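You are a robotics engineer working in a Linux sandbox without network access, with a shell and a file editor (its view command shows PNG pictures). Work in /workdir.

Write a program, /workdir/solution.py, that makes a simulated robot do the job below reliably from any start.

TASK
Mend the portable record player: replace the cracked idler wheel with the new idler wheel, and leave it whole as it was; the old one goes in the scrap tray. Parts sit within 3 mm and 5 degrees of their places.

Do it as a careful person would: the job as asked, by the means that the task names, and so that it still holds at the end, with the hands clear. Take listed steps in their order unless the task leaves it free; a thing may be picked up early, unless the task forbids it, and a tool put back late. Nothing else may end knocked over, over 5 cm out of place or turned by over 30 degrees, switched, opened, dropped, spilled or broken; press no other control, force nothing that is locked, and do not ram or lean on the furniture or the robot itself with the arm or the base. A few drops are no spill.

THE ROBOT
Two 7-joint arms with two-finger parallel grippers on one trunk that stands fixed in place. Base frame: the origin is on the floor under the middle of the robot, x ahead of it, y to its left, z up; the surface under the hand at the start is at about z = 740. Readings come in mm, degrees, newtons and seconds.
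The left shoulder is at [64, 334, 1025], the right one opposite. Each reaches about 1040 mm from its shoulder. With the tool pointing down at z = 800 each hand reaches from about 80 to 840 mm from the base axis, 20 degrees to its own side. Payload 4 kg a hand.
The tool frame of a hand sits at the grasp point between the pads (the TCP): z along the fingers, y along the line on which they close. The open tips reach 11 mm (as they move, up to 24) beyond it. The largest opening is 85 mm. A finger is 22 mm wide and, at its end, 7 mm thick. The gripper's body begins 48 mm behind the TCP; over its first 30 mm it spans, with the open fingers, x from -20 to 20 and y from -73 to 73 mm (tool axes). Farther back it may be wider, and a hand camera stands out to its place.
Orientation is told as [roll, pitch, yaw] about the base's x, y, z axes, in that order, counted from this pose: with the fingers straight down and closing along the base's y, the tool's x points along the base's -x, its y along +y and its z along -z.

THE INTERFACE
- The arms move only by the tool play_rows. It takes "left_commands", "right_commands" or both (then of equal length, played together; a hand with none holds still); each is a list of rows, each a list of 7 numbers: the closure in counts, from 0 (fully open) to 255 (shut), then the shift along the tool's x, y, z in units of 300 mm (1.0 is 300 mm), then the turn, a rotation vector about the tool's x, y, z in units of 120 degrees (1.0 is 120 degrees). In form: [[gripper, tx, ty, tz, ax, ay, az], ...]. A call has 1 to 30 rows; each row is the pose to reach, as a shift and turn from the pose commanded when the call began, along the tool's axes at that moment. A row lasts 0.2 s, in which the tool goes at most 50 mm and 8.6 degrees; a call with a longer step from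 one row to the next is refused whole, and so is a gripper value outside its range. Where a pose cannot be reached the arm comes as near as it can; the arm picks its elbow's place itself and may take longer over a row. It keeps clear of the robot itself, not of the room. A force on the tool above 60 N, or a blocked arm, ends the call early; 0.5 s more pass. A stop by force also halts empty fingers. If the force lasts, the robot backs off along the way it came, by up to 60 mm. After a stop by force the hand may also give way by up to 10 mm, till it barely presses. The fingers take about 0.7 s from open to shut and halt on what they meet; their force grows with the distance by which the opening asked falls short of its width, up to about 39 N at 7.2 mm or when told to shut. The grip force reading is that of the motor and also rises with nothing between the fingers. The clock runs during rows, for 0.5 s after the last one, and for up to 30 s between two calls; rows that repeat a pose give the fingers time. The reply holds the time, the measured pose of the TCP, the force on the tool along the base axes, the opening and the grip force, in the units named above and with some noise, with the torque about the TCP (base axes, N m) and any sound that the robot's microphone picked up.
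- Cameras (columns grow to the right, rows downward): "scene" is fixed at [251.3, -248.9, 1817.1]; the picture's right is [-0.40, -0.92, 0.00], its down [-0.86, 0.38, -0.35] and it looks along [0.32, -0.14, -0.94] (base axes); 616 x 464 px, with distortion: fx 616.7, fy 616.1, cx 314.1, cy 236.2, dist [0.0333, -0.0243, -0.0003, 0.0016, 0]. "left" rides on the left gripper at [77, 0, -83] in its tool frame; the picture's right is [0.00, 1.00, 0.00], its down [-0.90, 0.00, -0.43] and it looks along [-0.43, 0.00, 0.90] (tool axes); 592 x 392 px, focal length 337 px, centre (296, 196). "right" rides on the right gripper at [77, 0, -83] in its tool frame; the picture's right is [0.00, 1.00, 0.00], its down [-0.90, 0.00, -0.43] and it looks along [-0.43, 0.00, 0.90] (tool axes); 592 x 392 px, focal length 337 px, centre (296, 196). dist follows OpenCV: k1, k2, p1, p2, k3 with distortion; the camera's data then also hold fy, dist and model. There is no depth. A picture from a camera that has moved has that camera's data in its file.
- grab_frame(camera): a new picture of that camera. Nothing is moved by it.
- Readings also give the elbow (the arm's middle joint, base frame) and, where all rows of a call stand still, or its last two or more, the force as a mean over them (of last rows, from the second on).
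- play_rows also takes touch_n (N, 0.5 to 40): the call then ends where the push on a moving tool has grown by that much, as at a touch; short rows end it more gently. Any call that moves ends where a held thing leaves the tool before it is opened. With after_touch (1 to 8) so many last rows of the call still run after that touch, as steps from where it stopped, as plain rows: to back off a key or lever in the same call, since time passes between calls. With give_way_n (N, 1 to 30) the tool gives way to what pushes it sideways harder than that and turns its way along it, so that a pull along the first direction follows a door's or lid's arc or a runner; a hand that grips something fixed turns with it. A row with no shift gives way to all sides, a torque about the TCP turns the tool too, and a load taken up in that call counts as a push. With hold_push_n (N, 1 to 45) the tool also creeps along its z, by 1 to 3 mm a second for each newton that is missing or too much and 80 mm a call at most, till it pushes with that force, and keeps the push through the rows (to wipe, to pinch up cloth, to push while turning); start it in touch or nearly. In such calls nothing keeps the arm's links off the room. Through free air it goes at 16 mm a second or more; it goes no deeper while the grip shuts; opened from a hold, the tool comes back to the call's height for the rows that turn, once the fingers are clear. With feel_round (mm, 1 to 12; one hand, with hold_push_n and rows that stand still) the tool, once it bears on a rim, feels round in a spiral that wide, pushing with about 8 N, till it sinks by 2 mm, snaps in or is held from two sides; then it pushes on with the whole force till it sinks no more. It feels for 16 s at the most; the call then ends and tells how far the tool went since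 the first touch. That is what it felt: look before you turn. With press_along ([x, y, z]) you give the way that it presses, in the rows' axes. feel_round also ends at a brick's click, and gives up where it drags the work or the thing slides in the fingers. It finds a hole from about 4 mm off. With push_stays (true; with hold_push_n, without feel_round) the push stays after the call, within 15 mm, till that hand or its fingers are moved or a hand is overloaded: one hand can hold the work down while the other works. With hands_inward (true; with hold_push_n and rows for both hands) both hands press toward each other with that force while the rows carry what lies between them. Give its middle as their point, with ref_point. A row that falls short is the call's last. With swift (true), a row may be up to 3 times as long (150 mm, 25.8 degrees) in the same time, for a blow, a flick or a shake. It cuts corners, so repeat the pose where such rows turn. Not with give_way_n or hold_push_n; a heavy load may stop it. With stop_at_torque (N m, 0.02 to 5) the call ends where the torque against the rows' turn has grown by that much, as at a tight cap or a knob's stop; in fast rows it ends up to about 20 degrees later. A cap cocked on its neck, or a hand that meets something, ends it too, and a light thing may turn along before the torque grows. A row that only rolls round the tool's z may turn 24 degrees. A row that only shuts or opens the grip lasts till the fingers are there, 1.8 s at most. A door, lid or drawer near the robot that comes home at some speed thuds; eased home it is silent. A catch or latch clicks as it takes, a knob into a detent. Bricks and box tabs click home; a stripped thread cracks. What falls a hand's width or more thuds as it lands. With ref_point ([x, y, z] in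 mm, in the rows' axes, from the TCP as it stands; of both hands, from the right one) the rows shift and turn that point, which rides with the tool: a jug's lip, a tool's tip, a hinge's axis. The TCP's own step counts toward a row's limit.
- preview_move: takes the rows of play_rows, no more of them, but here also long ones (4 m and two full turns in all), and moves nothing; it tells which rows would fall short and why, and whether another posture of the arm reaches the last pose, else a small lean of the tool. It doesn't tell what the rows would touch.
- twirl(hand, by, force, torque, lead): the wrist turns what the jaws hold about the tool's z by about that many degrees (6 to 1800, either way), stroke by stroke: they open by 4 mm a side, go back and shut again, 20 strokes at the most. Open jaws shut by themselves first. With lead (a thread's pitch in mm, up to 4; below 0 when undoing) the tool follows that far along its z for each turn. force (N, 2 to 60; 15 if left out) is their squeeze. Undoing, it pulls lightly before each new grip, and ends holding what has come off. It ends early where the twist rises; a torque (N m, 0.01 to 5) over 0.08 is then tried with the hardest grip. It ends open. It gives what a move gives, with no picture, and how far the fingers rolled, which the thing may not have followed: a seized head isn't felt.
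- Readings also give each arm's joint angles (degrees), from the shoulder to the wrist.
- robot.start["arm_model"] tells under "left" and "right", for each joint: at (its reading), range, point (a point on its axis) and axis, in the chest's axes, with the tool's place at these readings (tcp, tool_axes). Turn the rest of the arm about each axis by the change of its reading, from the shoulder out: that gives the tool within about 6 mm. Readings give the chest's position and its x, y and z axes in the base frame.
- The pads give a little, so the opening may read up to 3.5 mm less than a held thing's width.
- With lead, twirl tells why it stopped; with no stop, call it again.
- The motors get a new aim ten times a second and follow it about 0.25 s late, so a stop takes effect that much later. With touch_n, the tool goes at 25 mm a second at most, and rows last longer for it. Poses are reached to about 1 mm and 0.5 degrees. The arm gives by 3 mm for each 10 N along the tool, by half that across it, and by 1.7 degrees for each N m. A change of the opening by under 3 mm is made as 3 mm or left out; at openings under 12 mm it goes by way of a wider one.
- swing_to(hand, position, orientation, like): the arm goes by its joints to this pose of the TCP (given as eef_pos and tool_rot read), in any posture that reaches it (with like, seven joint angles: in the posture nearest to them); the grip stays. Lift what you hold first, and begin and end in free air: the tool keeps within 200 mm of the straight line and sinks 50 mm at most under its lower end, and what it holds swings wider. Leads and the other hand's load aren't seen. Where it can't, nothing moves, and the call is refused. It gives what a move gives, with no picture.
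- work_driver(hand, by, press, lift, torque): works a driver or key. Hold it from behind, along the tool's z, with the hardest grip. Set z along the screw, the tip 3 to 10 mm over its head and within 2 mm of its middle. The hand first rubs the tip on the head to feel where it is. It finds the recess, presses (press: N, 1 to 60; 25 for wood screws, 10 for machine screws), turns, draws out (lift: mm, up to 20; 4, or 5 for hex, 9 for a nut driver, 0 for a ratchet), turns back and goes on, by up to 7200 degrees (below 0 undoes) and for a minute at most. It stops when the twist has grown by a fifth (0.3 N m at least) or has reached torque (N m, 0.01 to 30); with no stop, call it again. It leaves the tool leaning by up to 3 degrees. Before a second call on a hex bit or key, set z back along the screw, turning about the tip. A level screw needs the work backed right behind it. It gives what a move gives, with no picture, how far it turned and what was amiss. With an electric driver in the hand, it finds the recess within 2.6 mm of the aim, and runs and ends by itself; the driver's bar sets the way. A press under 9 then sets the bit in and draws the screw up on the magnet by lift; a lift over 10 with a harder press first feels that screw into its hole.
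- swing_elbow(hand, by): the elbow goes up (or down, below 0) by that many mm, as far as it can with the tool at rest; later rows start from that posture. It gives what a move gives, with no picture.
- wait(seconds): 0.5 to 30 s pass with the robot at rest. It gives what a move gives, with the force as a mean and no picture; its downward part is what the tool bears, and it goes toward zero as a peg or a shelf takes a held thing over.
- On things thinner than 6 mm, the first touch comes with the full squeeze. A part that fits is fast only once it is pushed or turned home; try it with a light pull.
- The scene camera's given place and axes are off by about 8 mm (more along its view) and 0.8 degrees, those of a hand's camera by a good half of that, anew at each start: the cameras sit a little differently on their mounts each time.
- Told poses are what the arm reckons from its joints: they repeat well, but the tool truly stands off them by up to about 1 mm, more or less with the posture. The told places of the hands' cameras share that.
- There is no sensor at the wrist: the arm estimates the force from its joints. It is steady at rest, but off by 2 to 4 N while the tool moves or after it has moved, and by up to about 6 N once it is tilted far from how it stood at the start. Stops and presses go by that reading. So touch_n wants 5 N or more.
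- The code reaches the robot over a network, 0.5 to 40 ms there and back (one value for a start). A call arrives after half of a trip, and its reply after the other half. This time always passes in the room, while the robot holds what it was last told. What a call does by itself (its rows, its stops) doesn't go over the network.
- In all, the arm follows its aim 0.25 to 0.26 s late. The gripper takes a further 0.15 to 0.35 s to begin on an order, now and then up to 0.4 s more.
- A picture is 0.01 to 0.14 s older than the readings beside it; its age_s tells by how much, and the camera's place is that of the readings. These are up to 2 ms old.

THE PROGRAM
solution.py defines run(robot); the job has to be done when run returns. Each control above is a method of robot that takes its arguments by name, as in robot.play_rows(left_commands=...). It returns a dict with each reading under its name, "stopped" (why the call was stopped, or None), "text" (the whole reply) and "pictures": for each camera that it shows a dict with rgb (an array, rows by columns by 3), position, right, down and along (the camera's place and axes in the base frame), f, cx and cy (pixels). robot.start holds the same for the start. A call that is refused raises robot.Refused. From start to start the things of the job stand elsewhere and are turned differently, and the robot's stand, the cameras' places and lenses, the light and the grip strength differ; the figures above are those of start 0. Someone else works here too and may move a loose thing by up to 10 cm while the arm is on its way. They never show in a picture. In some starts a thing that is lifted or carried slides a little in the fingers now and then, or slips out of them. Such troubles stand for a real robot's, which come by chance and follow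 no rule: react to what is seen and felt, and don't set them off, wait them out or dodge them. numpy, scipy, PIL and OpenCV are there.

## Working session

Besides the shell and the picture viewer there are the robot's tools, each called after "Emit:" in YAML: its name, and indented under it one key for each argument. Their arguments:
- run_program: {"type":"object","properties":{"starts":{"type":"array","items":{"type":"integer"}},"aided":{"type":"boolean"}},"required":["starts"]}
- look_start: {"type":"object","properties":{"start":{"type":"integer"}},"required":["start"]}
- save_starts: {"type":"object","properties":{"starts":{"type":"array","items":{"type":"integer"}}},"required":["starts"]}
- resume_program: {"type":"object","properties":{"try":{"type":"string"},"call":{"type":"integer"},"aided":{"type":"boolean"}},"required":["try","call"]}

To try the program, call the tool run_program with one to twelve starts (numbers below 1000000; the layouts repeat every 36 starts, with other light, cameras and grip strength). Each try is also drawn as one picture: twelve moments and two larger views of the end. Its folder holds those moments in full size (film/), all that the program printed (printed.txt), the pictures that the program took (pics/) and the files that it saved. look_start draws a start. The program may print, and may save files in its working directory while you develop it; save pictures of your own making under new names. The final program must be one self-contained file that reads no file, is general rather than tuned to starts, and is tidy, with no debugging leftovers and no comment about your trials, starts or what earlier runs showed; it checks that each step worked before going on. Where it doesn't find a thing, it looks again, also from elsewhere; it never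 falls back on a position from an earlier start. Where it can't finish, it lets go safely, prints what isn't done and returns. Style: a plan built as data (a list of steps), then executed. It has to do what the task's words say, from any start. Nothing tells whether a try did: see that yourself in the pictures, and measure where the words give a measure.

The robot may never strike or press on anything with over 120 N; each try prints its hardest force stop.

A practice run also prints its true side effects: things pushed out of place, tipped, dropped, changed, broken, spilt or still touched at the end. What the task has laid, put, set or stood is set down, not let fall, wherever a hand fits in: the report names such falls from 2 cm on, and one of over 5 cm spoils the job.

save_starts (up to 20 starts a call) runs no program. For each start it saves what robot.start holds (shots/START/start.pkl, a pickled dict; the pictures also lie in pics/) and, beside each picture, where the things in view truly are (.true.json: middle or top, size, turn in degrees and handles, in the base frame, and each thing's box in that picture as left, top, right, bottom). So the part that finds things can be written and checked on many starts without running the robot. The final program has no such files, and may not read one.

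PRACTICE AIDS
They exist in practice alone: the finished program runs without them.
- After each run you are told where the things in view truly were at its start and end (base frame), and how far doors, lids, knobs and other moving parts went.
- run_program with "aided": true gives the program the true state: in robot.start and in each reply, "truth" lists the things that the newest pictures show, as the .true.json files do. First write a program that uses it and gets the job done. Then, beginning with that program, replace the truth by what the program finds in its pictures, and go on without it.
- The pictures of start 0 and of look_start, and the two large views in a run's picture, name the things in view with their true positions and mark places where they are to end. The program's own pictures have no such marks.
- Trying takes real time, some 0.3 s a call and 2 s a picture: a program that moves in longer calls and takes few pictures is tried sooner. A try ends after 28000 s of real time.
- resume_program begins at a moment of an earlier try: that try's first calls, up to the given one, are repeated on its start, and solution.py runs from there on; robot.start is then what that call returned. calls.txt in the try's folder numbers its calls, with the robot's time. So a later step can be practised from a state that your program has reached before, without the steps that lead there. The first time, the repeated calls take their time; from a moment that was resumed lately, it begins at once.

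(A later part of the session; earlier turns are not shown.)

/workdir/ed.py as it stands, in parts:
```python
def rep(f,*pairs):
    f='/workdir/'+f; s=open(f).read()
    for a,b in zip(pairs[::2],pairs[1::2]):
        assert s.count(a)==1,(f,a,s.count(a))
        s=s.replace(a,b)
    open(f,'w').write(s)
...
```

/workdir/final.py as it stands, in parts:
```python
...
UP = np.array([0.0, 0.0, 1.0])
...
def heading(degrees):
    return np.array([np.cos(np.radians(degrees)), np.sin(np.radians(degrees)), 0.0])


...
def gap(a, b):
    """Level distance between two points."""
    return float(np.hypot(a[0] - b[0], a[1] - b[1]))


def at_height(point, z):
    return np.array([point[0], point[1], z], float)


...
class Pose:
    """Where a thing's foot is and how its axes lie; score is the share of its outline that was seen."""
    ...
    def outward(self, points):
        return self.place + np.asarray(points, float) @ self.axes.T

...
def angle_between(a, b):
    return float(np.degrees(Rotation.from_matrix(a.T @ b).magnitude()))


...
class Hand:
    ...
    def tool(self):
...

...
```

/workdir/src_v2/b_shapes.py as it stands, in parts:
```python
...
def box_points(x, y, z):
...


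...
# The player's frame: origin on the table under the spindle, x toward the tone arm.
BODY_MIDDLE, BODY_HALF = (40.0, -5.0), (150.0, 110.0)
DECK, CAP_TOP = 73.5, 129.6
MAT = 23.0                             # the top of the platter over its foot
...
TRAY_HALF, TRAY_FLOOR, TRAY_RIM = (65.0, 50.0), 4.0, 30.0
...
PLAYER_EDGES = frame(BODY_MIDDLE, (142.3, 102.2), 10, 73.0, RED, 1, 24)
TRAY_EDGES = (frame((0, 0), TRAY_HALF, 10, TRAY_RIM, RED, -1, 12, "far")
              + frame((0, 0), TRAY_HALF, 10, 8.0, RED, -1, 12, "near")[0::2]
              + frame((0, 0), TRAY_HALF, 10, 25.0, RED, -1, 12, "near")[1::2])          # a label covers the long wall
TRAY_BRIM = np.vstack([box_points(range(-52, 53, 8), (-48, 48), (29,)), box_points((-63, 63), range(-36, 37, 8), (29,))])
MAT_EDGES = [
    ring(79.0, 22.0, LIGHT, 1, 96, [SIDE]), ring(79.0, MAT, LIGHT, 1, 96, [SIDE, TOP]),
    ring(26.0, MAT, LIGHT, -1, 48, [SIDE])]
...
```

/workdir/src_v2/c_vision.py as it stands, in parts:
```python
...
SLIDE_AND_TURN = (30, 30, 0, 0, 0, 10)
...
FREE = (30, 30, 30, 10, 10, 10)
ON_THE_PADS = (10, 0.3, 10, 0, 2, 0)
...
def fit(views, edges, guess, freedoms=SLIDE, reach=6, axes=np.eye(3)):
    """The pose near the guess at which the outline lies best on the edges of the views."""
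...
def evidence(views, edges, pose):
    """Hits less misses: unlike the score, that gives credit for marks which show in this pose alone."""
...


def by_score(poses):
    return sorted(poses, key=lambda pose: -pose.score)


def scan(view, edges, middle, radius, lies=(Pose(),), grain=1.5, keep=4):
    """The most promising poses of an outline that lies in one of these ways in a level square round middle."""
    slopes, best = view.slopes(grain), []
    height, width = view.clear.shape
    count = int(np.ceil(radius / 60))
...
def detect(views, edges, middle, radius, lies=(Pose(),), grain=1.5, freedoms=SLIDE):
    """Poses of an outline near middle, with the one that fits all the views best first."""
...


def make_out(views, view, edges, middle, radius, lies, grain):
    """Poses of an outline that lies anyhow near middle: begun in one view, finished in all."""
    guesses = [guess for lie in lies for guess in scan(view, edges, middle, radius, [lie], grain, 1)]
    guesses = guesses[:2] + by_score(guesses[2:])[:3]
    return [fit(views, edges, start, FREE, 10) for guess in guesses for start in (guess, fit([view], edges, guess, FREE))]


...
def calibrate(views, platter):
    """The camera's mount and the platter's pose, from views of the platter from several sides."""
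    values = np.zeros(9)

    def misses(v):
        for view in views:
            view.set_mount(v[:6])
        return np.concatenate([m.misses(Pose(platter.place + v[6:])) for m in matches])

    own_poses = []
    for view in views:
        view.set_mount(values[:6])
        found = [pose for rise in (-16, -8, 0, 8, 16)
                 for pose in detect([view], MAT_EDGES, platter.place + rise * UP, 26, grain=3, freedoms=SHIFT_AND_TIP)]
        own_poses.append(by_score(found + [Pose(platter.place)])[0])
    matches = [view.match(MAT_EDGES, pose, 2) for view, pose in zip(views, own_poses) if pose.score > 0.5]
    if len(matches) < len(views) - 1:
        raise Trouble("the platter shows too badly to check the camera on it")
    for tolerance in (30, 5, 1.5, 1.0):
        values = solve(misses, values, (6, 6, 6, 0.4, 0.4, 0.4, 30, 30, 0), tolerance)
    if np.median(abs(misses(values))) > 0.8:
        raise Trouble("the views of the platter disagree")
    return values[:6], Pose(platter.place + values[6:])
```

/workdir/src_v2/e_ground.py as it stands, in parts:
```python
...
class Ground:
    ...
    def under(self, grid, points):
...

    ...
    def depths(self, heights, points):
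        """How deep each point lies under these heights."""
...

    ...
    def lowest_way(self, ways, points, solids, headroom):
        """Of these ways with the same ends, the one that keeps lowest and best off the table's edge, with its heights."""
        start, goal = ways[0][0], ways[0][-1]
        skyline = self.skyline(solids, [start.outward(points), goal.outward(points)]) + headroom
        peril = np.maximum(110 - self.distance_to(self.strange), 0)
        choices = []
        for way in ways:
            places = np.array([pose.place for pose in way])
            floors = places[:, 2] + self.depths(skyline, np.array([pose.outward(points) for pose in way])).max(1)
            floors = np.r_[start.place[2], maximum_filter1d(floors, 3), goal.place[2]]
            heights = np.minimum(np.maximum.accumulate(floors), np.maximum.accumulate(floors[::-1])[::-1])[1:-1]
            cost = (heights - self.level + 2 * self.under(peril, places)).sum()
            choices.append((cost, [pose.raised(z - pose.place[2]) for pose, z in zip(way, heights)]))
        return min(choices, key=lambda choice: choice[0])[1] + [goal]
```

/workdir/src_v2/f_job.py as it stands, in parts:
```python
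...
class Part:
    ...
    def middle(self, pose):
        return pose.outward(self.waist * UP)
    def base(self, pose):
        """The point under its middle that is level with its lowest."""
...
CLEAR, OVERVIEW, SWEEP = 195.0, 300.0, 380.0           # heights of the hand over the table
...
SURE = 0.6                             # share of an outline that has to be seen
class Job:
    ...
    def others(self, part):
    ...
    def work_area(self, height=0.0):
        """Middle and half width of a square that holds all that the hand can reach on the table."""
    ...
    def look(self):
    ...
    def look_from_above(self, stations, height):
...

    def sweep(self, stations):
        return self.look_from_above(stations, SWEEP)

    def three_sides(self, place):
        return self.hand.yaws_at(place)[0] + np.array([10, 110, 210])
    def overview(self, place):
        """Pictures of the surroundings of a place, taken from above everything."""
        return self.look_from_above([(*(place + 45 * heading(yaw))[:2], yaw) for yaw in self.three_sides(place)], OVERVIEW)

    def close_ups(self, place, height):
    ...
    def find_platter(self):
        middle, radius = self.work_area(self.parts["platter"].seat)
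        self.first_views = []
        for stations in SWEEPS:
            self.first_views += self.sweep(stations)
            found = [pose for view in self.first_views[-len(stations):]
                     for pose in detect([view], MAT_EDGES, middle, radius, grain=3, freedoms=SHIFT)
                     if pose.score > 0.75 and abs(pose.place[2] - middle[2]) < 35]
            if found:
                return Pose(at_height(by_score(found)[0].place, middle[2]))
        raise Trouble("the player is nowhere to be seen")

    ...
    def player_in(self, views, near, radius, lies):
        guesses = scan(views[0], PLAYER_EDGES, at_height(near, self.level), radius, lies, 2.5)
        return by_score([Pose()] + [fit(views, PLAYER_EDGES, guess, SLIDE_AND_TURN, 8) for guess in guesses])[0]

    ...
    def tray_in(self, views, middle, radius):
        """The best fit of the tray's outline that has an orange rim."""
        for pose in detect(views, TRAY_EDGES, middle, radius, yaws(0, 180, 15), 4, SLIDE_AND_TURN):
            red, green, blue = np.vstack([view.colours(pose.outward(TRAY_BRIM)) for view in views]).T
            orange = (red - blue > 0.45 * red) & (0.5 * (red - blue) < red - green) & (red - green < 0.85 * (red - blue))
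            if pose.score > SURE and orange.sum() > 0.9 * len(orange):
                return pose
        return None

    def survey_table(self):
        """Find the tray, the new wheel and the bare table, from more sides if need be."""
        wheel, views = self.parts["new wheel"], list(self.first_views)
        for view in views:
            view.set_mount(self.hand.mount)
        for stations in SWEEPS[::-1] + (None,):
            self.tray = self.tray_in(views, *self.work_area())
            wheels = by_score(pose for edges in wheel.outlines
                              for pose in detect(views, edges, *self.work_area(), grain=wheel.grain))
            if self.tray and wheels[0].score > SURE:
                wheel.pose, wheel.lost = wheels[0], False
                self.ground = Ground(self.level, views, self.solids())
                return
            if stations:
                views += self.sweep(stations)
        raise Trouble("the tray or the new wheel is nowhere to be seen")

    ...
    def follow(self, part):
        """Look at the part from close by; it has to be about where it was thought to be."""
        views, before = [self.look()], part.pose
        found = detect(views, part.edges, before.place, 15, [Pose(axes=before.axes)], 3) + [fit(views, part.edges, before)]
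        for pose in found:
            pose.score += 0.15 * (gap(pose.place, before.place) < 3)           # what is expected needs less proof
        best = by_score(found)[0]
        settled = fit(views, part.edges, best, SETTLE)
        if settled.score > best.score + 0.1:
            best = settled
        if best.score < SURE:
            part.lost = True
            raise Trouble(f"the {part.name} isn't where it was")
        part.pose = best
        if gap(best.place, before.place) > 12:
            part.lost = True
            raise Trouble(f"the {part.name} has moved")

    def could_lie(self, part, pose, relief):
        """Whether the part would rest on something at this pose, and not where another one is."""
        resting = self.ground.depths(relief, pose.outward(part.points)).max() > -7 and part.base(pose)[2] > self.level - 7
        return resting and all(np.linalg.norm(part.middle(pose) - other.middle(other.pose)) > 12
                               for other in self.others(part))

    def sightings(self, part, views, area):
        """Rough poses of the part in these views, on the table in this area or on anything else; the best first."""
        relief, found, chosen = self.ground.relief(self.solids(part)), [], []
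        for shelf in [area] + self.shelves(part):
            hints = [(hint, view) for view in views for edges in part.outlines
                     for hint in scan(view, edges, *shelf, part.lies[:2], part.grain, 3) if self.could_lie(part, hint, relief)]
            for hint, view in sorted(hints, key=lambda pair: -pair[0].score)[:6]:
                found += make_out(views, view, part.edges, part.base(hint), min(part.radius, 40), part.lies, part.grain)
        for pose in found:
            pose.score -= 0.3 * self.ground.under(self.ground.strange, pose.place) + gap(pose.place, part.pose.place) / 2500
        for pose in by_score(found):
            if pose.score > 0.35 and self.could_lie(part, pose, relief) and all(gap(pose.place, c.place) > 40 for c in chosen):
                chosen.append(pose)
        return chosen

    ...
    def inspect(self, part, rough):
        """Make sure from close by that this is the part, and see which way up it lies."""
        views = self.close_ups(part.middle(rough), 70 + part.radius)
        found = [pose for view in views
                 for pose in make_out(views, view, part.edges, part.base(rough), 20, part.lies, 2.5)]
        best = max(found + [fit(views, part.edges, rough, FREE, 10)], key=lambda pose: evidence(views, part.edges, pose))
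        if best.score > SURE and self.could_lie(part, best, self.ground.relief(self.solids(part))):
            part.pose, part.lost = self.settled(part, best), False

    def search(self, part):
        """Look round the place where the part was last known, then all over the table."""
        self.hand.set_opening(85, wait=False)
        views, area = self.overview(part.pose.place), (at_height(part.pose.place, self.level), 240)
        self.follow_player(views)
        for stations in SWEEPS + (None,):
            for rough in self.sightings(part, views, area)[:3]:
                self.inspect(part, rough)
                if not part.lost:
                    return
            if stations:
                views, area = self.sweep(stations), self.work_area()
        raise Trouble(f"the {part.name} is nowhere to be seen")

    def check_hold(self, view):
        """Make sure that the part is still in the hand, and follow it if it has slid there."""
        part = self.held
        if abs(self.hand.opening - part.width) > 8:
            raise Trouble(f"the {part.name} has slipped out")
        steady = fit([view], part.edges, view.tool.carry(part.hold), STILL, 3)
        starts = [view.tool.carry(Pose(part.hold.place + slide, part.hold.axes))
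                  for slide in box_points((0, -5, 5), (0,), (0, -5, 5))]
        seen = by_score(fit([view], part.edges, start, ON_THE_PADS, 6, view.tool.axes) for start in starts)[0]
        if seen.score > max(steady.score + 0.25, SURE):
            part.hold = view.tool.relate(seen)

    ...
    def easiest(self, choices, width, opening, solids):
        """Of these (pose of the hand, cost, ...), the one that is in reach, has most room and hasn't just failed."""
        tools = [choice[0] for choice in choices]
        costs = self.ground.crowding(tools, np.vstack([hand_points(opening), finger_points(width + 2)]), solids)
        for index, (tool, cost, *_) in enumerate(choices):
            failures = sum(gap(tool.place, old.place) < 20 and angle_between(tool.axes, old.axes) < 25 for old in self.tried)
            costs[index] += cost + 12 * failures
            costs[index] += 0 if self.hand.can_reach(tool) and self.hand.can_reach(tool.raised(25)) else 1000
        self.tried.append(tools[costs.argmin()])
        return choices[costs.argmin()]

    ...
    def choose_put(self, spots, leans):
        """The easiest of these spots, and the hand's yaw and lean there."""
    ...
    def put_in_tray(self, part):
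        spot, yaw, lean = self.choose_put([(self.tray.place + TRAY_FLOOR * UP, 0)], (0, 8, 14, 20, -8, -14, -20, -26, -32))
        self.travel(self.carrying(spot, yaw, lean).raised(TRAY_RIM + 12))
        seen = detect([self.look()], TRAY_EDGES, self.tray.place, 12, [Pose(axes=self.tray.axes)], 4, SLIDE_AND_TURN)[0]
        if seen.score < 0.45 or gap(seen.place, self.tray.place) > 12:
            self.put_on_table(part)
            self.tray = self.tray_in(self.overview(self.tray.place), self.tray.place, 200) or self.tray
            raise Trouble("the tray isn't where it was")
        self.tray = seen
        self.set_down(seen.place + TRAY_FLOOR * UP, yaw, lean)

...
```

```bash
cd /workdir; cat > /tmp/p.py <<'E'
exec(open('/workdir/ed.py').read())
rep('src/b_shapes.py',
'BODY_MIDDLE, BODY_HALF = (40.0, -5.0), (150.0, 110.0)\n','BODY_MIDDLE = (40.0, -5.0)\n',
'''TRAY_BRIM = np.vstack([box_points(range(-52, 53, 8), (-48, 48), (29,)), box_points((-63, 63), range(-36, 37, 8), (29,))])
''','''TRAY_BRIM = np.vstack([box_points(range(-52, 53, 8), (-48, 48), (29,)),
                       box_points((-63, 63), range(-36, 37, 8), (29,))])
''')
rep('src/c_vision.py',
'''    return [fit(views, edges, start, FREE, 10) for guess in guesses for start in (guess, fit([view], edges, guess, FREE))]
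''','''    starts = [start for guess in guesses for start in (guess, fit([view], edges, guess, FREE))]
    return [fit(views, edges, start, FREE, 10) for start in starts]
''',
'''    return sorted(poses, key=lambda pose: -pose.score)
''','''    return sorted(poses, key=lambda pose: -pose.score)


def best_of(poses):
    """The pose with the highest score; of none, one that scores nothing."""
    return max(poses, key=lambda pose: pose.score, default=Pose())
''',
'own_poses.append(by_score(found + [Pose(platter.place)])[0])','own_poses.append(best_of(found + [Pose(platter.place)]))')
rep('src/e_ground.py',
'"""Of these ways with the same ends, the one that keeps lowest and best off the table\'s edge, with its heights."""',
'"""Of these ways, raised over what they pass, the one that keeps lowest and best off the table\'s edge."""')
rep('src/f_job.py',
'''        return self.look_from_above([(*(place + 45 * heading(yaw))[:2], yaw) for yaw in self.three_sides(place)], OVERVIEW)
''','''        stations = [(*(place + 45 * heading(yaw))[:2], yaw) for yaw in self.three_sides(place)]
        return self.look_from_above(stations, OVERVIEW)
''',
'''    def sweep(self, stations):
        return self.look_from_above(stations, SWEEP)

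''','',
'self.first_views += self.sweep(stations)','self.first_views += self.look_from_above(stations, SWEEP)',
'                views += self.sweep(stations)','                views += self.look_from_above(stations, SWEEP)',
'views, area = self.sweep(stations), self.work_area()','views, area = self.look_from_above(stations, SWEEP), self.work_area()',
'''            orange = (red - blue > 0.45 * red) & (0.5 * (red - blue) < red - green) & (red - green < 0.85 * (red - blue))
''','''            chroma = red - blue
            orange = (chroma > 0.45 * red) & (0.5 * chroma < red - green) & (red - green < 0.85 * chroma)
''',
'at_height(by_score(found)[0].place, middle[2])','at_height(best_of(found).place, middle[2])',
'return by_score([Pose()] + [fit(views, PLAYER_EDGES, guess, SLIDE_AND_TURN, 8) for guess in guesses])[0]',
'return best_of(fit(views, PLAYER_EDGES, guess, SLIDE_AND_TURN, 8) for guess in guesses)',
'''            wheels = by_score(pose for edges in wheel.outlines
                              for pose in detect(views, edges, *self.work_area(), grain=wheel.grain))
            if self.tray and wheels[0].score > SURE:
                wheel.pose, wheel.lost = wheels[0], False
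''','''            seen = best_of(pose for edges in wheel.outlines
                           for pose in detect(views, edges, *self.work_area(), grain=wheel.grain))
            if self.tray and seen.score > SURE:
                wheel.pose, wheel.lost = seen, False
''',
'''        found = detect(views, part.edges, before.place, 15, [Pose(axes=before.axes)], 3) + [fit(views, part.edges, before)]
''','''        found = detect(views, part.edges, before.place, 15, [Pose(axes=before.axes)], 3)
        found.append(fit(views, part.edges, before))
''',
'best = by_score(found)[0]','best = best_of(found)',
'''        resting = self.ground.depths(relief, pose.outward(part.points)).max() > -7 and part.base(pose)[2] > self.level - 7
        return resting and all(np.linalg.norm(part.middle(pose) - other.middle(other.pose)) > 12
                               for other in self.others(part))
''','''        borne = self.ground.depths(relief, pose.outward(part.points)).max() > -7
        apart = all(np.linalg.norm(part.middle(pose) - other.middle(other.pose)) > 12 for other in self.others(part))
        return borne and apart and part.base(pose)[2] > self.level - 7
''',
'''                     for hint in scan(view, edges, *shelf, part.lies[:2], part.grain, 3) if self.could_lie(part, hint, relief)]
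''','''                     for hint in scan(view, edges, *shelf, part.lies[:2], part.grain, 3)
                     if self.could_lie(part, hint, relief)]
''',
'''            pose.score -= 0.3 * self.ground.under(self.ground.strange, pose.place) + gap(pose.place, part.pose.place) / 2500
''','''            on_something_strange = self.ground.under(self.ground.strange, pose.place)
            pose.score -= 0.3 * on_something_strange + gap(pose.place, part.pose.place) / 2500
''',
'''            if pose.score > 0.35 and self.could_lie(part, pose, relief) and all(gap(pose.place, c.place) > 40 for c in chosen):
''','''            is_new = all(gap(pose.place, other.place) > 40 for other in chosen)
            if is_new and pose.score > 0.35 and self.could_lie(part, pose, relief):
''',
'''        best = max(found + [fit(views, part.edges, rough, FREE, 10)], key=lambda pose: evidence(views, part.edges, pose))
''','''        found.append(fit(views, part.edges, rough, FREE, 10))
        best = max(found, key=lambda pose: evidence(views, part.edges, pose))
''',
'seen = by_score(fit([view], part.edges, start, ON_THE_PADS, 6, view.tool.axes) for start in starts)[0]',
'seen = best_of(fit([view], part.edges, start, ON_THE_PADS, 6, view.tool.axes) for start in starts)',
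'''            failures = sum(gap(tool.place, old.place) < 20 and angle_between(tool.axes, old.axes) < 25 for old in self.tried)
''','''            failures = sum(gap(tool.place, failed.place) < 20 and angle_between(tool.axes, failed.axes) < 25
                           for failed in self.tried)
''',
'''        spot, yaw, lean = self.choose_put([(self.tray.place + TRAY_FLOOR * UP, 0)], (0, 8, 14, 20, -8, -14, -20, -26, -32))
''','''        leans = 0, 8, 14, 20, -8, -14, -20, -26, -32
        spot, yaw, lean = self.choose_put([(self.tray.place + TRAY_FLOOR * UP, 0)], leans)
''',
'''        seen = detect([self.look()], TRAY_EDGES, self.tray.place, 12, [Pose(axes=self.tray.axes)], 4, SLIDE_AND_TURN)[0]
''','''        lies = [Pose(axes=self.tray.axes)]
        seen = best_of(detect([self.look()], TRAY_EDGES, self.tray.place, 12, lies, 4, SLIDE_AND_TURN))
''')
E
python3 -c "exec(open('/tmp/p.py').read())"; ./mk.sh; awk 'length>120{print FILENAME":"FNR": "length": "$0}' src/*.py; grep -n "\[0\]" src/f_job.py src/c_vision.py | grep -v "^.*def " | head -30; grep -n "sweep" src/*.py dev.py chaos.py
```

```text
1378 final.py
src/f_job.py:20:        self.edges, self.radius = self.outlines[0], self.drums[0][0]
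src/f_job.py:183:        return self.hand.yaws_at(place)[0] + np.array([10, 110, 210])
src/f_job.py:225:            goal = Pose(platter.place + offset, attitude(self.hand.yaws_at(platter.place)[0] + yaw))
src/f_job.py:241:        guesses = scan(views[0], PLAYER_EDGES, at_height(near, self.level), radius, lies, 2.5)
src/f_job.py:321:            for hint, view in sorted(hints, key=lambda pair: -pair[0].score)[:6]:
src/f_job.py:383:        tools = [choice[0] for choice in choices]
src/f_job.py:406:        return pose.relate(self.easiest(choices, part.width, part.width + 20, self.solids(part))[0])
src/f_job.py:478:            solids += platter.solids(Pose(self.room_for(platter)[0][0]))
src/c_vision.py:146:    counts.sort(key=lambda count: count[0] / count[1])
src/c_vision.py:159:    pose.score = hits / max(visible, 0.5 * matches[0].total)
src/c_vision.py:187:        scale = np.linalg.norm(tile - view.camera.place) / view.focal[0]
```

Emit:
run_program:
  starts: [72,73,74,75,76,77,78,79,80,81,82,83]
  aided: true

```text
start 72: the program ran to its end; ended at 271 s after 133 calls; force stops 0; side effects: none; picture: runs/026_start72/film.png
truly, at the start (base frame, mm): portable record player middle [500.0, -496.0, 801.0], turned -107.0 degrees; new idler wheel middle [558.0, -260.0, 746.0], turned -90.0 degrees; silver platter middle [517.0, -459.0, 835.0], turned -107.0 degrees; spindle cap middle [517.0, -459.0, 861.0], turned -107.0 degrees; idler scrap top [632.0, -795.0, 744.0], turned -52.0 degrees
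truly, at the end (base frame, mm): portable record player middle [500.0, -496.0, 801.0], turned -107.0 degrees; new idler wheel middle [467.0, -485.0, 825.0], turned -90.0 degrees; silver platter middle [518.0, -459.0, 835.0], turned -106.0 degrees; spindle cap middle [517.0, -459.0, 861.0], turned -108.0 degrees; cracked idler wheel middle [632.0, -796.0, 750.0], turned -155.0 degrees; idler scrap top [632.0, -795.0, 744.0], turned -52.0 degrees; leaflet middle [902.0, -451.0, 873.0], turned -90.0 degrees
The player is mended and whole; the old wheel is in the scrap tray.

start 73: the program ran to its end; ended at 273 s after 135 calls; force stops 0; side effects: none; picture: runs/026_start73/film.png
truly, at the start (base frame, mm): portable record player middle [558.0, -484.0, 801.0], turned -118.0 degrees; new idler wheel middle [634.0, -217.0, 746.0], turned 16.0 degrees; silver platter middle [582.0, -451.0, 835.0], turned -118.0 degrees; spindle cap middle [582.0, -451.0, 861.0], turned -118.0 degrees; idler scrap top [618.0, -836.0, 744.0], turned -60.0 degrees
truly, at the end (base frame, mm): portable record player middle [558.0, -484.0, 801.0], turned -118.0 degrees; new idler wheel middle [528.0, -467.0, 825.0], turned 15.0 degrees; silver platter middle [581.0, -450.0, 835.0], turned -113.0 degrees; spindle cap middle [581.0, -451.0, 861.0], turned -119.0 degrees; cracked idler wheel middle [616.0, -836.0, 750.0], turned -159.0 degrees; idler scrap top [617.0, -836.0, 744.0], turned -60.0 degrees; leaflet middle [890.0, -437.0, 873.0], turned -96.0 degrees
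The player is mended and whole; the old wheel is in the scrap tray.

start 74: the program ran to its end; ended at 274 s after 133 calls; force stops 0; side effects: none; picture: runs/026_start74/film.png
truly, at the start (base frame, mm): portable record player middle [570.0, -453.0, 801.0], turned -105.0 degrees; new idler wheel middle [679.0, -187.0, 746.0], turned -116.0 degrees; silver platter middle [586.0, -416.0, 835.0], turned -105.0 degrees; spindle cap middle [586.0, -416.0, 861.0], turned -105.0 degrees; idler scrap top [573.0, -797.0, 744.0], turned -104.0 degrees
truly, at the end (base frame, mm): portable record player middle [570.0, -453.0, 801.0], turned -105.0 degrees; new idler wheel middle [536.0, -444.0, 825.0], turned -116.0 degrees; silver platter middle [585.0, -416.0, 835.0], turned -101.0 degrees; spindle cap middle [586.0, -416.0, 861.0], turned -106.0 degrees; cracked idler wheel middle [572.0, -797.0, 750.0], turned -150.0 degrees; idler scrap top [573.0, -797.0, 744.0], turned -104.0 degrees; leaflet middle [901.0, -453.0, 873.0], turned -90.0 degrees
The player is mended and whole; the old wheel is in the scrap tray.

start 75: the program ran to its end; ended at 391 s after 179 calls; force stops 0; side effects: none; picture: runs/026_start75/film.png
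truly, at the start (base frame, mm): portable record player middle [627.0, -427.0, 801.0], turned -120.0 degrees; new idler wheel middle [672.0, -118.0, 746.0], turned 19.0 degrees; silver platter middle [651.0, -394.0, 835.0], turned -120.0 degrees; spindle cap middle [651.0, -394.0, 861.0], turned -120.0 degrees; idler scrap top [616.0, -761.0, 744.0], turned -100.0 degrees
truly, at the end (base frame, mm): portable record player middle [626.0, -426.0, 801.0], turned -120.0 degrees; new idler wheel middle [596.0, -409.0, 825.0], turned 7.0 degrees; silver platter middle [650.0, -394.0, 835.0], turned -116.0 degrees; spindle cap middle [650.0, -394.0, 861.0], turned -130.0 degrees; cracked idler wheel middle [616.0, -762.0, 750.0], turned -146.0 degrees; idler scrap top [616.0, -762.0, 744.0], turned -100.0 degrees; leaflet middle [912.0, -485.0, 873.0], turned -90.0 degrees
  slid platter [ 0.6 -0.1  3.2] 0.1
fit the new wheel: the part has slipped out of the fingers
  inspect new wheel  [ 598.9 -397.5  830.5] err [ 0.4 -0.2  0. ] tilt 9/9
put the platter back: the platter isn't where it was
  inspect platter  [ 528.1 -113.9  739.4] err [-0.1 -0.1  0.6] tilt 0/0
The player is mended and whole; the old wheel is in the scrap tray.

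start 76: the program ran to its end; ended at 268 s after 135 calls; force stops 0; side effects: none; picture: runs/026_start76/film.png
truly, at the start (base frame, mm): portable record player middle [599.0, -421.0, 801.0], turned -40.0 degrees; new idler wheel middle [596.0, -75.0, 746.0], turned 31.0 degrees; silver platter middle [571.0, -391.0, 835.0], turned -40.0 degrees; spindle cap middle [572.0, -391.0, 861.0], turned -40.0 degrees; idler scrap top [600.0, -771.0, 744.0], turned -117.0 degrees
truly, at the end (base frame, mm): portable record player middle [599.0, -421.0, 801.0], turned -40.0 degrees; new idler wheel middle [576.0, -447.0, 825.0], turned 31.0 degrees; silver platter middle [572.0, -391.0, 835.0], turned -40.0 degrees; spindle cap middle [571.0, -391.0, 861.0], turned -41.0 degrees; cracked idler wheel middle [603.0, -772.0, 750.0], turned -40.0 degrees; idler scrap top [600.0, -771.0, 744.0], turned -117.0 degrees; leaflet middle [947.0, -403.0, 873.0], turned -92.0 degrees
The player is mended and whole; the old wheel is in the scrap tray.

start 77: the program ran to its end; ended at 270 s after 135 calls; force stops 0; side effects: none; picture: runs/026_start77/film.png
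truly, at the start (base frame, mm): portable record player middle [619.0, -524.0, 801.0], turned -48.0 degrees; new idler wheel middle [670.0, -122.0, 746.0], turned -86.0 degrees; silver platter middle [596.0, -491.0, 835.0], turned -48.0 degrees; spindle cap middle [596.0, -491.0, 861.0], turned -48.0 degrees; idler scrap top [673.0, -854.0, 744.0], turned -102.0 degrees
truly, at the end (base frame, mm): portable record player middle [619.0, -524.0, 801.0], turned -48.0 degrees; new idler wheel middle [593.0, -547.0, 825.0], turned -86.0 degrees; silver platter middle [596.0, -491.0, 835.0], turned -42.0 degrees; spindle cap middle [596.0, -491.0, 861.0], turned -49.0 degrees; cracked idler wheel middle [673.0, -855.0, 750.0], turned -29.0 degrees; idler scrap top [672.0, -854.0, 744.0], turned -102.0 degrees; leaflet middle [953.0, -416.0, 873.0], turned -89.0 degrees
  slid platter [-0.   0.1  5.6] 0.1
The player is mended and whole; the old wheel is in the scrap tray.

start 78: the program ran to its end; ended at 308 s after 151 calls; force stops 0; side effects: none; picture: runs/026_start78/film.png
truly, at the start (base frame, mm): portable record player middle [493.0, -328.0, 801.0], turned -91.0 degrees; new idler wheel middle [762.0, -211.0, 746.0], turned 93.0 degrees; silver platter middle [498.0, -288.0, 835.0], turned -91.0 degrees; spindle cap middle [498.0, -288.0, 861.0], turned -91.0 degrees; idler scrap top [539.0, -727.0, 744.0], turned -67.0 degrees
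truly, at the end (base frame, mm): portable record player middle [492.0, -328.0, 801.0], turned -90.0 degrees; new idler wheel middle [457.0, -327.0, 825.0], turned 93.0 degrees; silver platter middle [498.0, -287.0, 835.0], turned -89.0 degrees; spindle cap middle [498.0, -288.0, 861.0], turned -91.0 degrees; cracked idler wheel middle [539.0, -727.0, 750.0], turned -120.0 degrees; idler scrap top [539.0, -728.0, 744.0], turned -67.0 degrees; leaflet middle [784.0, -500.0, 873.0], turned -100.0 degrees
fit the new wheel: the new wheel sat askew in the hand and has to be taken afresh
The player is mended and whole; the old wheel is in the scrap tray.

start 79: the program ran to its end; ended at 276 s after 135 calls; force stops 0; side effects: none; picture: runs/026_start79/film.png
truly, at the start (base frame, mm): portable record player middle [508.0, -380.0, 801.0], turned -75.0 degrees; new idler wheel middle [571.0, -135.0, 746.0], turned 115.0 degrees; silver platter middle [502.0, -340.0, 835.0], turned -75.0 degrees; spindle cap middle [502.0, -340.0, 861.0], turned -75.0 degrees; idler scrap top [625.0, -816.0, 744.0], turned -69.0 degrees
truly, at the end (base frame, mm): portable record player middle [508.0, -380.0, 801.0], turned -75.0 degrees; new idler wheel middle [474.0, -389.0, 825.0], turned 114.0 degrees; silver platter middle [502.0, -339.0, 835.0], turned -75.0 degrees; spindle cap middle [502.0, -340.0, 861.0], turned -75.0 degrees; cracked idler wheel middle [626.0, -816.0, 750.0], turned 1.0 degrees; idler scrap top [625.0, -816.0, 744.0], turned -69.0 degrees; leaflet middle [817.0, -482.0, 873.0], turned -91.0 degrees
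  slid cap [ 0.8 -0.1 -0.3] 0.1
  ! stopped in row 3 (right hand): it sank and bears again, or is held from two sides; the commanded pose is now the measure ['the right tool went since the first touch: [-0.6, -0.2, -11.6]']
The player is mended and whole; the old wheel is in the scrap tray.

start 80: the program ran to its end; ended at 274 s after 135 calls; force stops 0; side effects: none; picture: runs/026_start80/film.png
truly, at the start (base frame, mm): portable record player middle [597.0, -289.0, 801.0], turned -147.0 degrees; new idler wheel middle [697.0, -49.0, 746.0], turned -86.0 degrees; silver platter middle [634.0, -272.0, 835.0], turned -147.0 degrees; spindle cap middle [634.0, -272.0, 861.0], turned -147.0 degrees; idler scrap top [746.0, -659.0, 744.0], turned -101.0 degrees
truly, at the end (base frame, mm): portable record player middle [598.0, -289.0, 801.0], turned -147.0 degrees; new idler wheel middle [579.0, -260.0, 825.0], turned -103.0 degrees; silver platter middle [634.0, -272.0, 835.0], turned -147.0 degrees; spindle cap middle [634.0, -272.0, 861.0], turned -148.0 degrees; cracked idler wheel middle [747.0, -659.0, 750.0], turned -149.0 degrees; idler scrap top [746.0, -660.0, 744.0], turned -101.0 degrees; leaflet middle [941.0, -342.0, 873.0], turned -95.0 degrees
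The player is mended and whole; the old wheel is in the scrap tray.

start 81: the program ran to its end; ended at 276 s after 138 calls; force stops 0; side effects: none; picture: runs/026_start81/film.png
truly, at the start (base frame, mm): portable record player middle [559.0, -557.0, 801.0], turned -65.0 degrees; new idler wheel middle [661.0, -201.0, 746.0], turned -123.0 degrees; silver platter middle [546.0, -519.0, 835.0], turned -65.0 degrees; spindle cap middle [546.0, -519.0, 861.0], turned -65.0 degrees; idler scrap top [564.0, -825.0, 744.0], turned -87.0 degrees
truly, at the end (base frame, mm): portable record player middle [559.0, -557.0, 801.0], turned -64.0 degrees; new idler wheel middle [528.0, -573.0, 825.0], turned -123.0 degrees; silver platter middle [546.0, -519.0, 835.0], turned -60.0 degrees; spindle cap middle [546.0, -519.0, 861.0], turned -64.0 degrees; cracked idler wheel middle [567.0, -826.0, 750.0], turned -9.0 degrees; idler scrap top [564.0, -826.0, 744.0], turned -87.0 degrees; leaflet middle [856.0, -519.0, 873.0], turned -91.0 degrees; scrap tray middle [564.0, -826.0, 755.0], turned -87.0 degrees
  ! stopped in row 3 (right hand): it sank and bears again, or is held from two sides; the commanded pose is now the measure ['the right tool went since the first touch: [-0.4, -0.4, -12.0]']
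The player is mended and whole; the old wheel is in the scrap tray.

start 82: the program ran to its end; ended at 284 s after 137 calls; force stops 0; side effects: none; picture: runs/026_start82/film.png
truly, at the start (base frame, mm): portable record player middle [604.0, -506.0, 801.0], turned -136.0 degrees; new idler wheel middle [571.0, -206.0, 746.0], turned 64.0 degrees; silver platter middle [636.0, -482.0, 835.0], turned -136.0 degrees; spindle cap middle [636.0, -482.0, 861.0], turned -136.0 degrees; idler scrap top [679.0, -801.0, 744.0], turned -128.0 degrees
truly, at the end (base frame, mm): portable record player middle [604.0, -506.0, 801.0], turned -136.0 degrees; new idler wheel middle [579.0, -482.0, 825.0], turned 65.0 degrees; silver platter middle [636.0, -482.0, 835.0], turned -130.0 degrees; spindle cap middle [636.0, -482.0, 861.0], turned -140.0 degrees; cracked idler wheel middle [679.0, -803.0, 750.0], turned -60.0 degrees; idler scrap top [679.0, -801.0, 744.0], turned -128.0 degrees; leaflet middle [934.0, -452.0, 873.0], turned -82.0 degrees; scrap tray middle [679.0, -801.0, 755.0], turned -128.0 degrees
  slid platter [-0.4  0.2  0.3] 0.2
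  ! stopped in row 3 (right hand): it sank and bears again, or is held from two sides; the commanded pose is now the measure ['the right tool went since the first touch: [-1.3, -0.3, 0.1]']
The player is mended and whole; the old wheel is in the scrap tray.

start 83: the program ran to its end; ended at 276 s after 136 calls; force stops 0; side effects: none; picture: runs/026_start83/film.png
truly, at the start (base frame, mm): portable record player middle [514.0, -500.0, 801.0], turned -97.0 degrees; new idler wheel middle [661.0, -162.0, 746.0], turned 10.0 degrees; silver platter middle [524.0, -461.0, 835.0], turned -97.0 degrees; spindle cap middle [524.0, -461.0, 861.0], turned -97.0 degrees; idler scrap top [542.0, -801.0, 744.0], turned -115.0 degrees
truly, at the end (base frame, mm): portable record player middle [514.0, -500.0, 801.0], turned -97.0 degrees; new idler wheel middle [478.0, -496.0, 825.0], turned 42.0 degrees; silver platter middle [524.0, -461.0, 835.0], turned -97.0 degrees; spindle cap middle [524.0, -461.0, 861.0], turned -97.0 degrees; cracked idler wheel middle [543.0, -802.0, 750.0], turned -50.0 degrees; idler scrap top [542.0, -801.0, 744.0], turned -115.0 degrees; leaflet middle [788.0, -549.0, 873.0], turned -85.0 degrees; scrap tray middle [542.0, -801.0, 755.0], turned -115.0 degrees
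The player is mended and whole; the old wheel is in the scrap tray.
```

View /workdir/runs/026_start75/film.png

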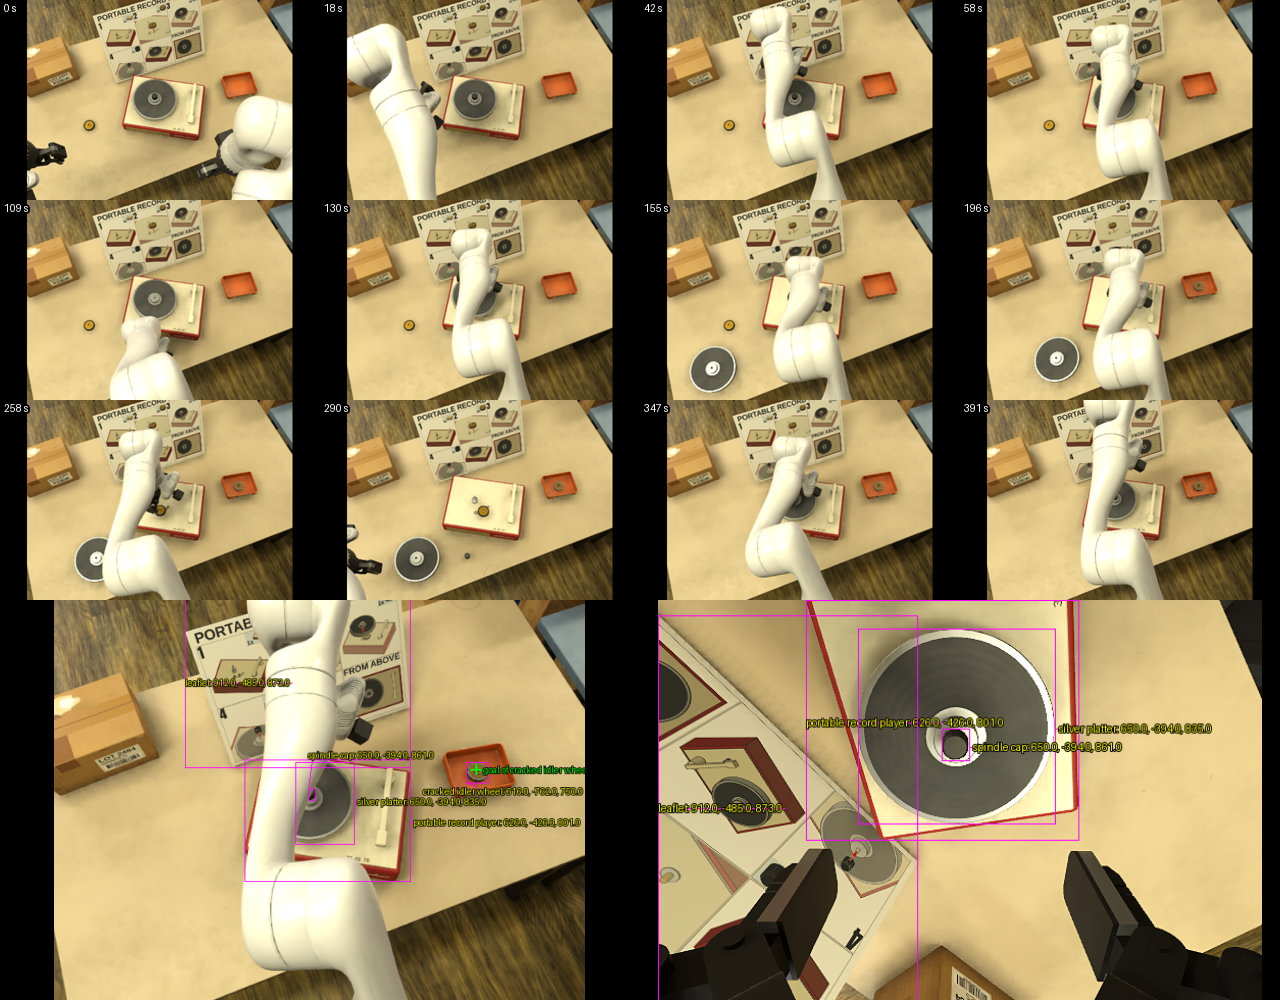

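```bash
cd /workdir; ls runs/026_start78 runs/026_start78/pics | head -80; grep -n "X \|heard\|slip_on" runs/026_start82/log.txt; cat start0/pics/000_scene.true.json 2>/dev/null | head -c 1500; ls shots | head -40
```

```text
runs/026_start78:
calls.txt
film
film.png
ground.pkl
log.txt
pics
printed.txt
solution.py
x_000.pkl
x_001.pkl
x_002.pkl
x_003.pkl
x_004.pkl
x_005.pkl
x_006.pkl
x_007.pkl
x_008.pkl
x_009.pkl
x_010.pkl
x_011.pkl
x_012.pkl
x_013.pkl
x_014.pkl
x_015.pkl
x_016.pkl
x_017.pkl
x_018.pkl
x_019.pkl
x_020.pkl
x_021.pkl
x_022.pkl
x_023.pkl
x_024.pkl
x_025.pkl
x_026.pkl
x_027.pkl
x_028.pkl
x_029.pkl
x_030.pkl
x_031.pkl
x_032.pkl
x_033.pkl
x_034.pkl
x_035.pkl
x_036.pkl
x_037.pkl
x_038.pkl
x_039.pkl
x_040.pkl
x_041.pkl
x_042.pkl
x_043.pkl
x_044.pkl
x_045.pkl
x_046.pkl
x_047.pkl

runs/026_start78/pics:
000_left.json
000_left.png
000_right.json
000_right.png
000_scene.json
000_scene.png
008_right.json
008_right.png
010_right.json
010_right.png
012_right.json
012_right.png
015_right.json
015_right.png
017_right.json
017_right.png
020_right.json
020_right.png
022_right.json
022_right.png
024_right.json
61:      play 100.5 16  [ 636.9 -482.5  915. ] 35 w 21.6 F [0.7, -0.1, -3.2] J [   6   50   47   64  -35   79 -109]  ['heard: pop']
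172:  > slip_on new wheel
208:  > slip_on platter
241:  > slip_on cap
258:      play 276.1 2 {'touch_n': 20} [ 637.3 -482.1  893.7] 35 w 0.0 F [-4.6, 1.5, 15.2] J [   5   51   44   66  -34   75 -109]  ['heard: snap']
0
1
10
11
12
13
14
15
16
17
18
19
2
20
21
22
23
24
25
3
4
5
6
7
8
9
```

```bash
cd /workdir; python3 - <<'E'
import cv2,glob,numpy as np
fs=sorted(glob.glob('runs/026_start78/pics/*_right.png'))
ims=[cv2.imread(f) for f in fs[:12]]
m=np.vstack([np.hstack(ims[i:i+3]) for i in range(0,12,3)])
cv2.imwrite('/tmp/a.png',m)
E
```

```text
(no output)
```

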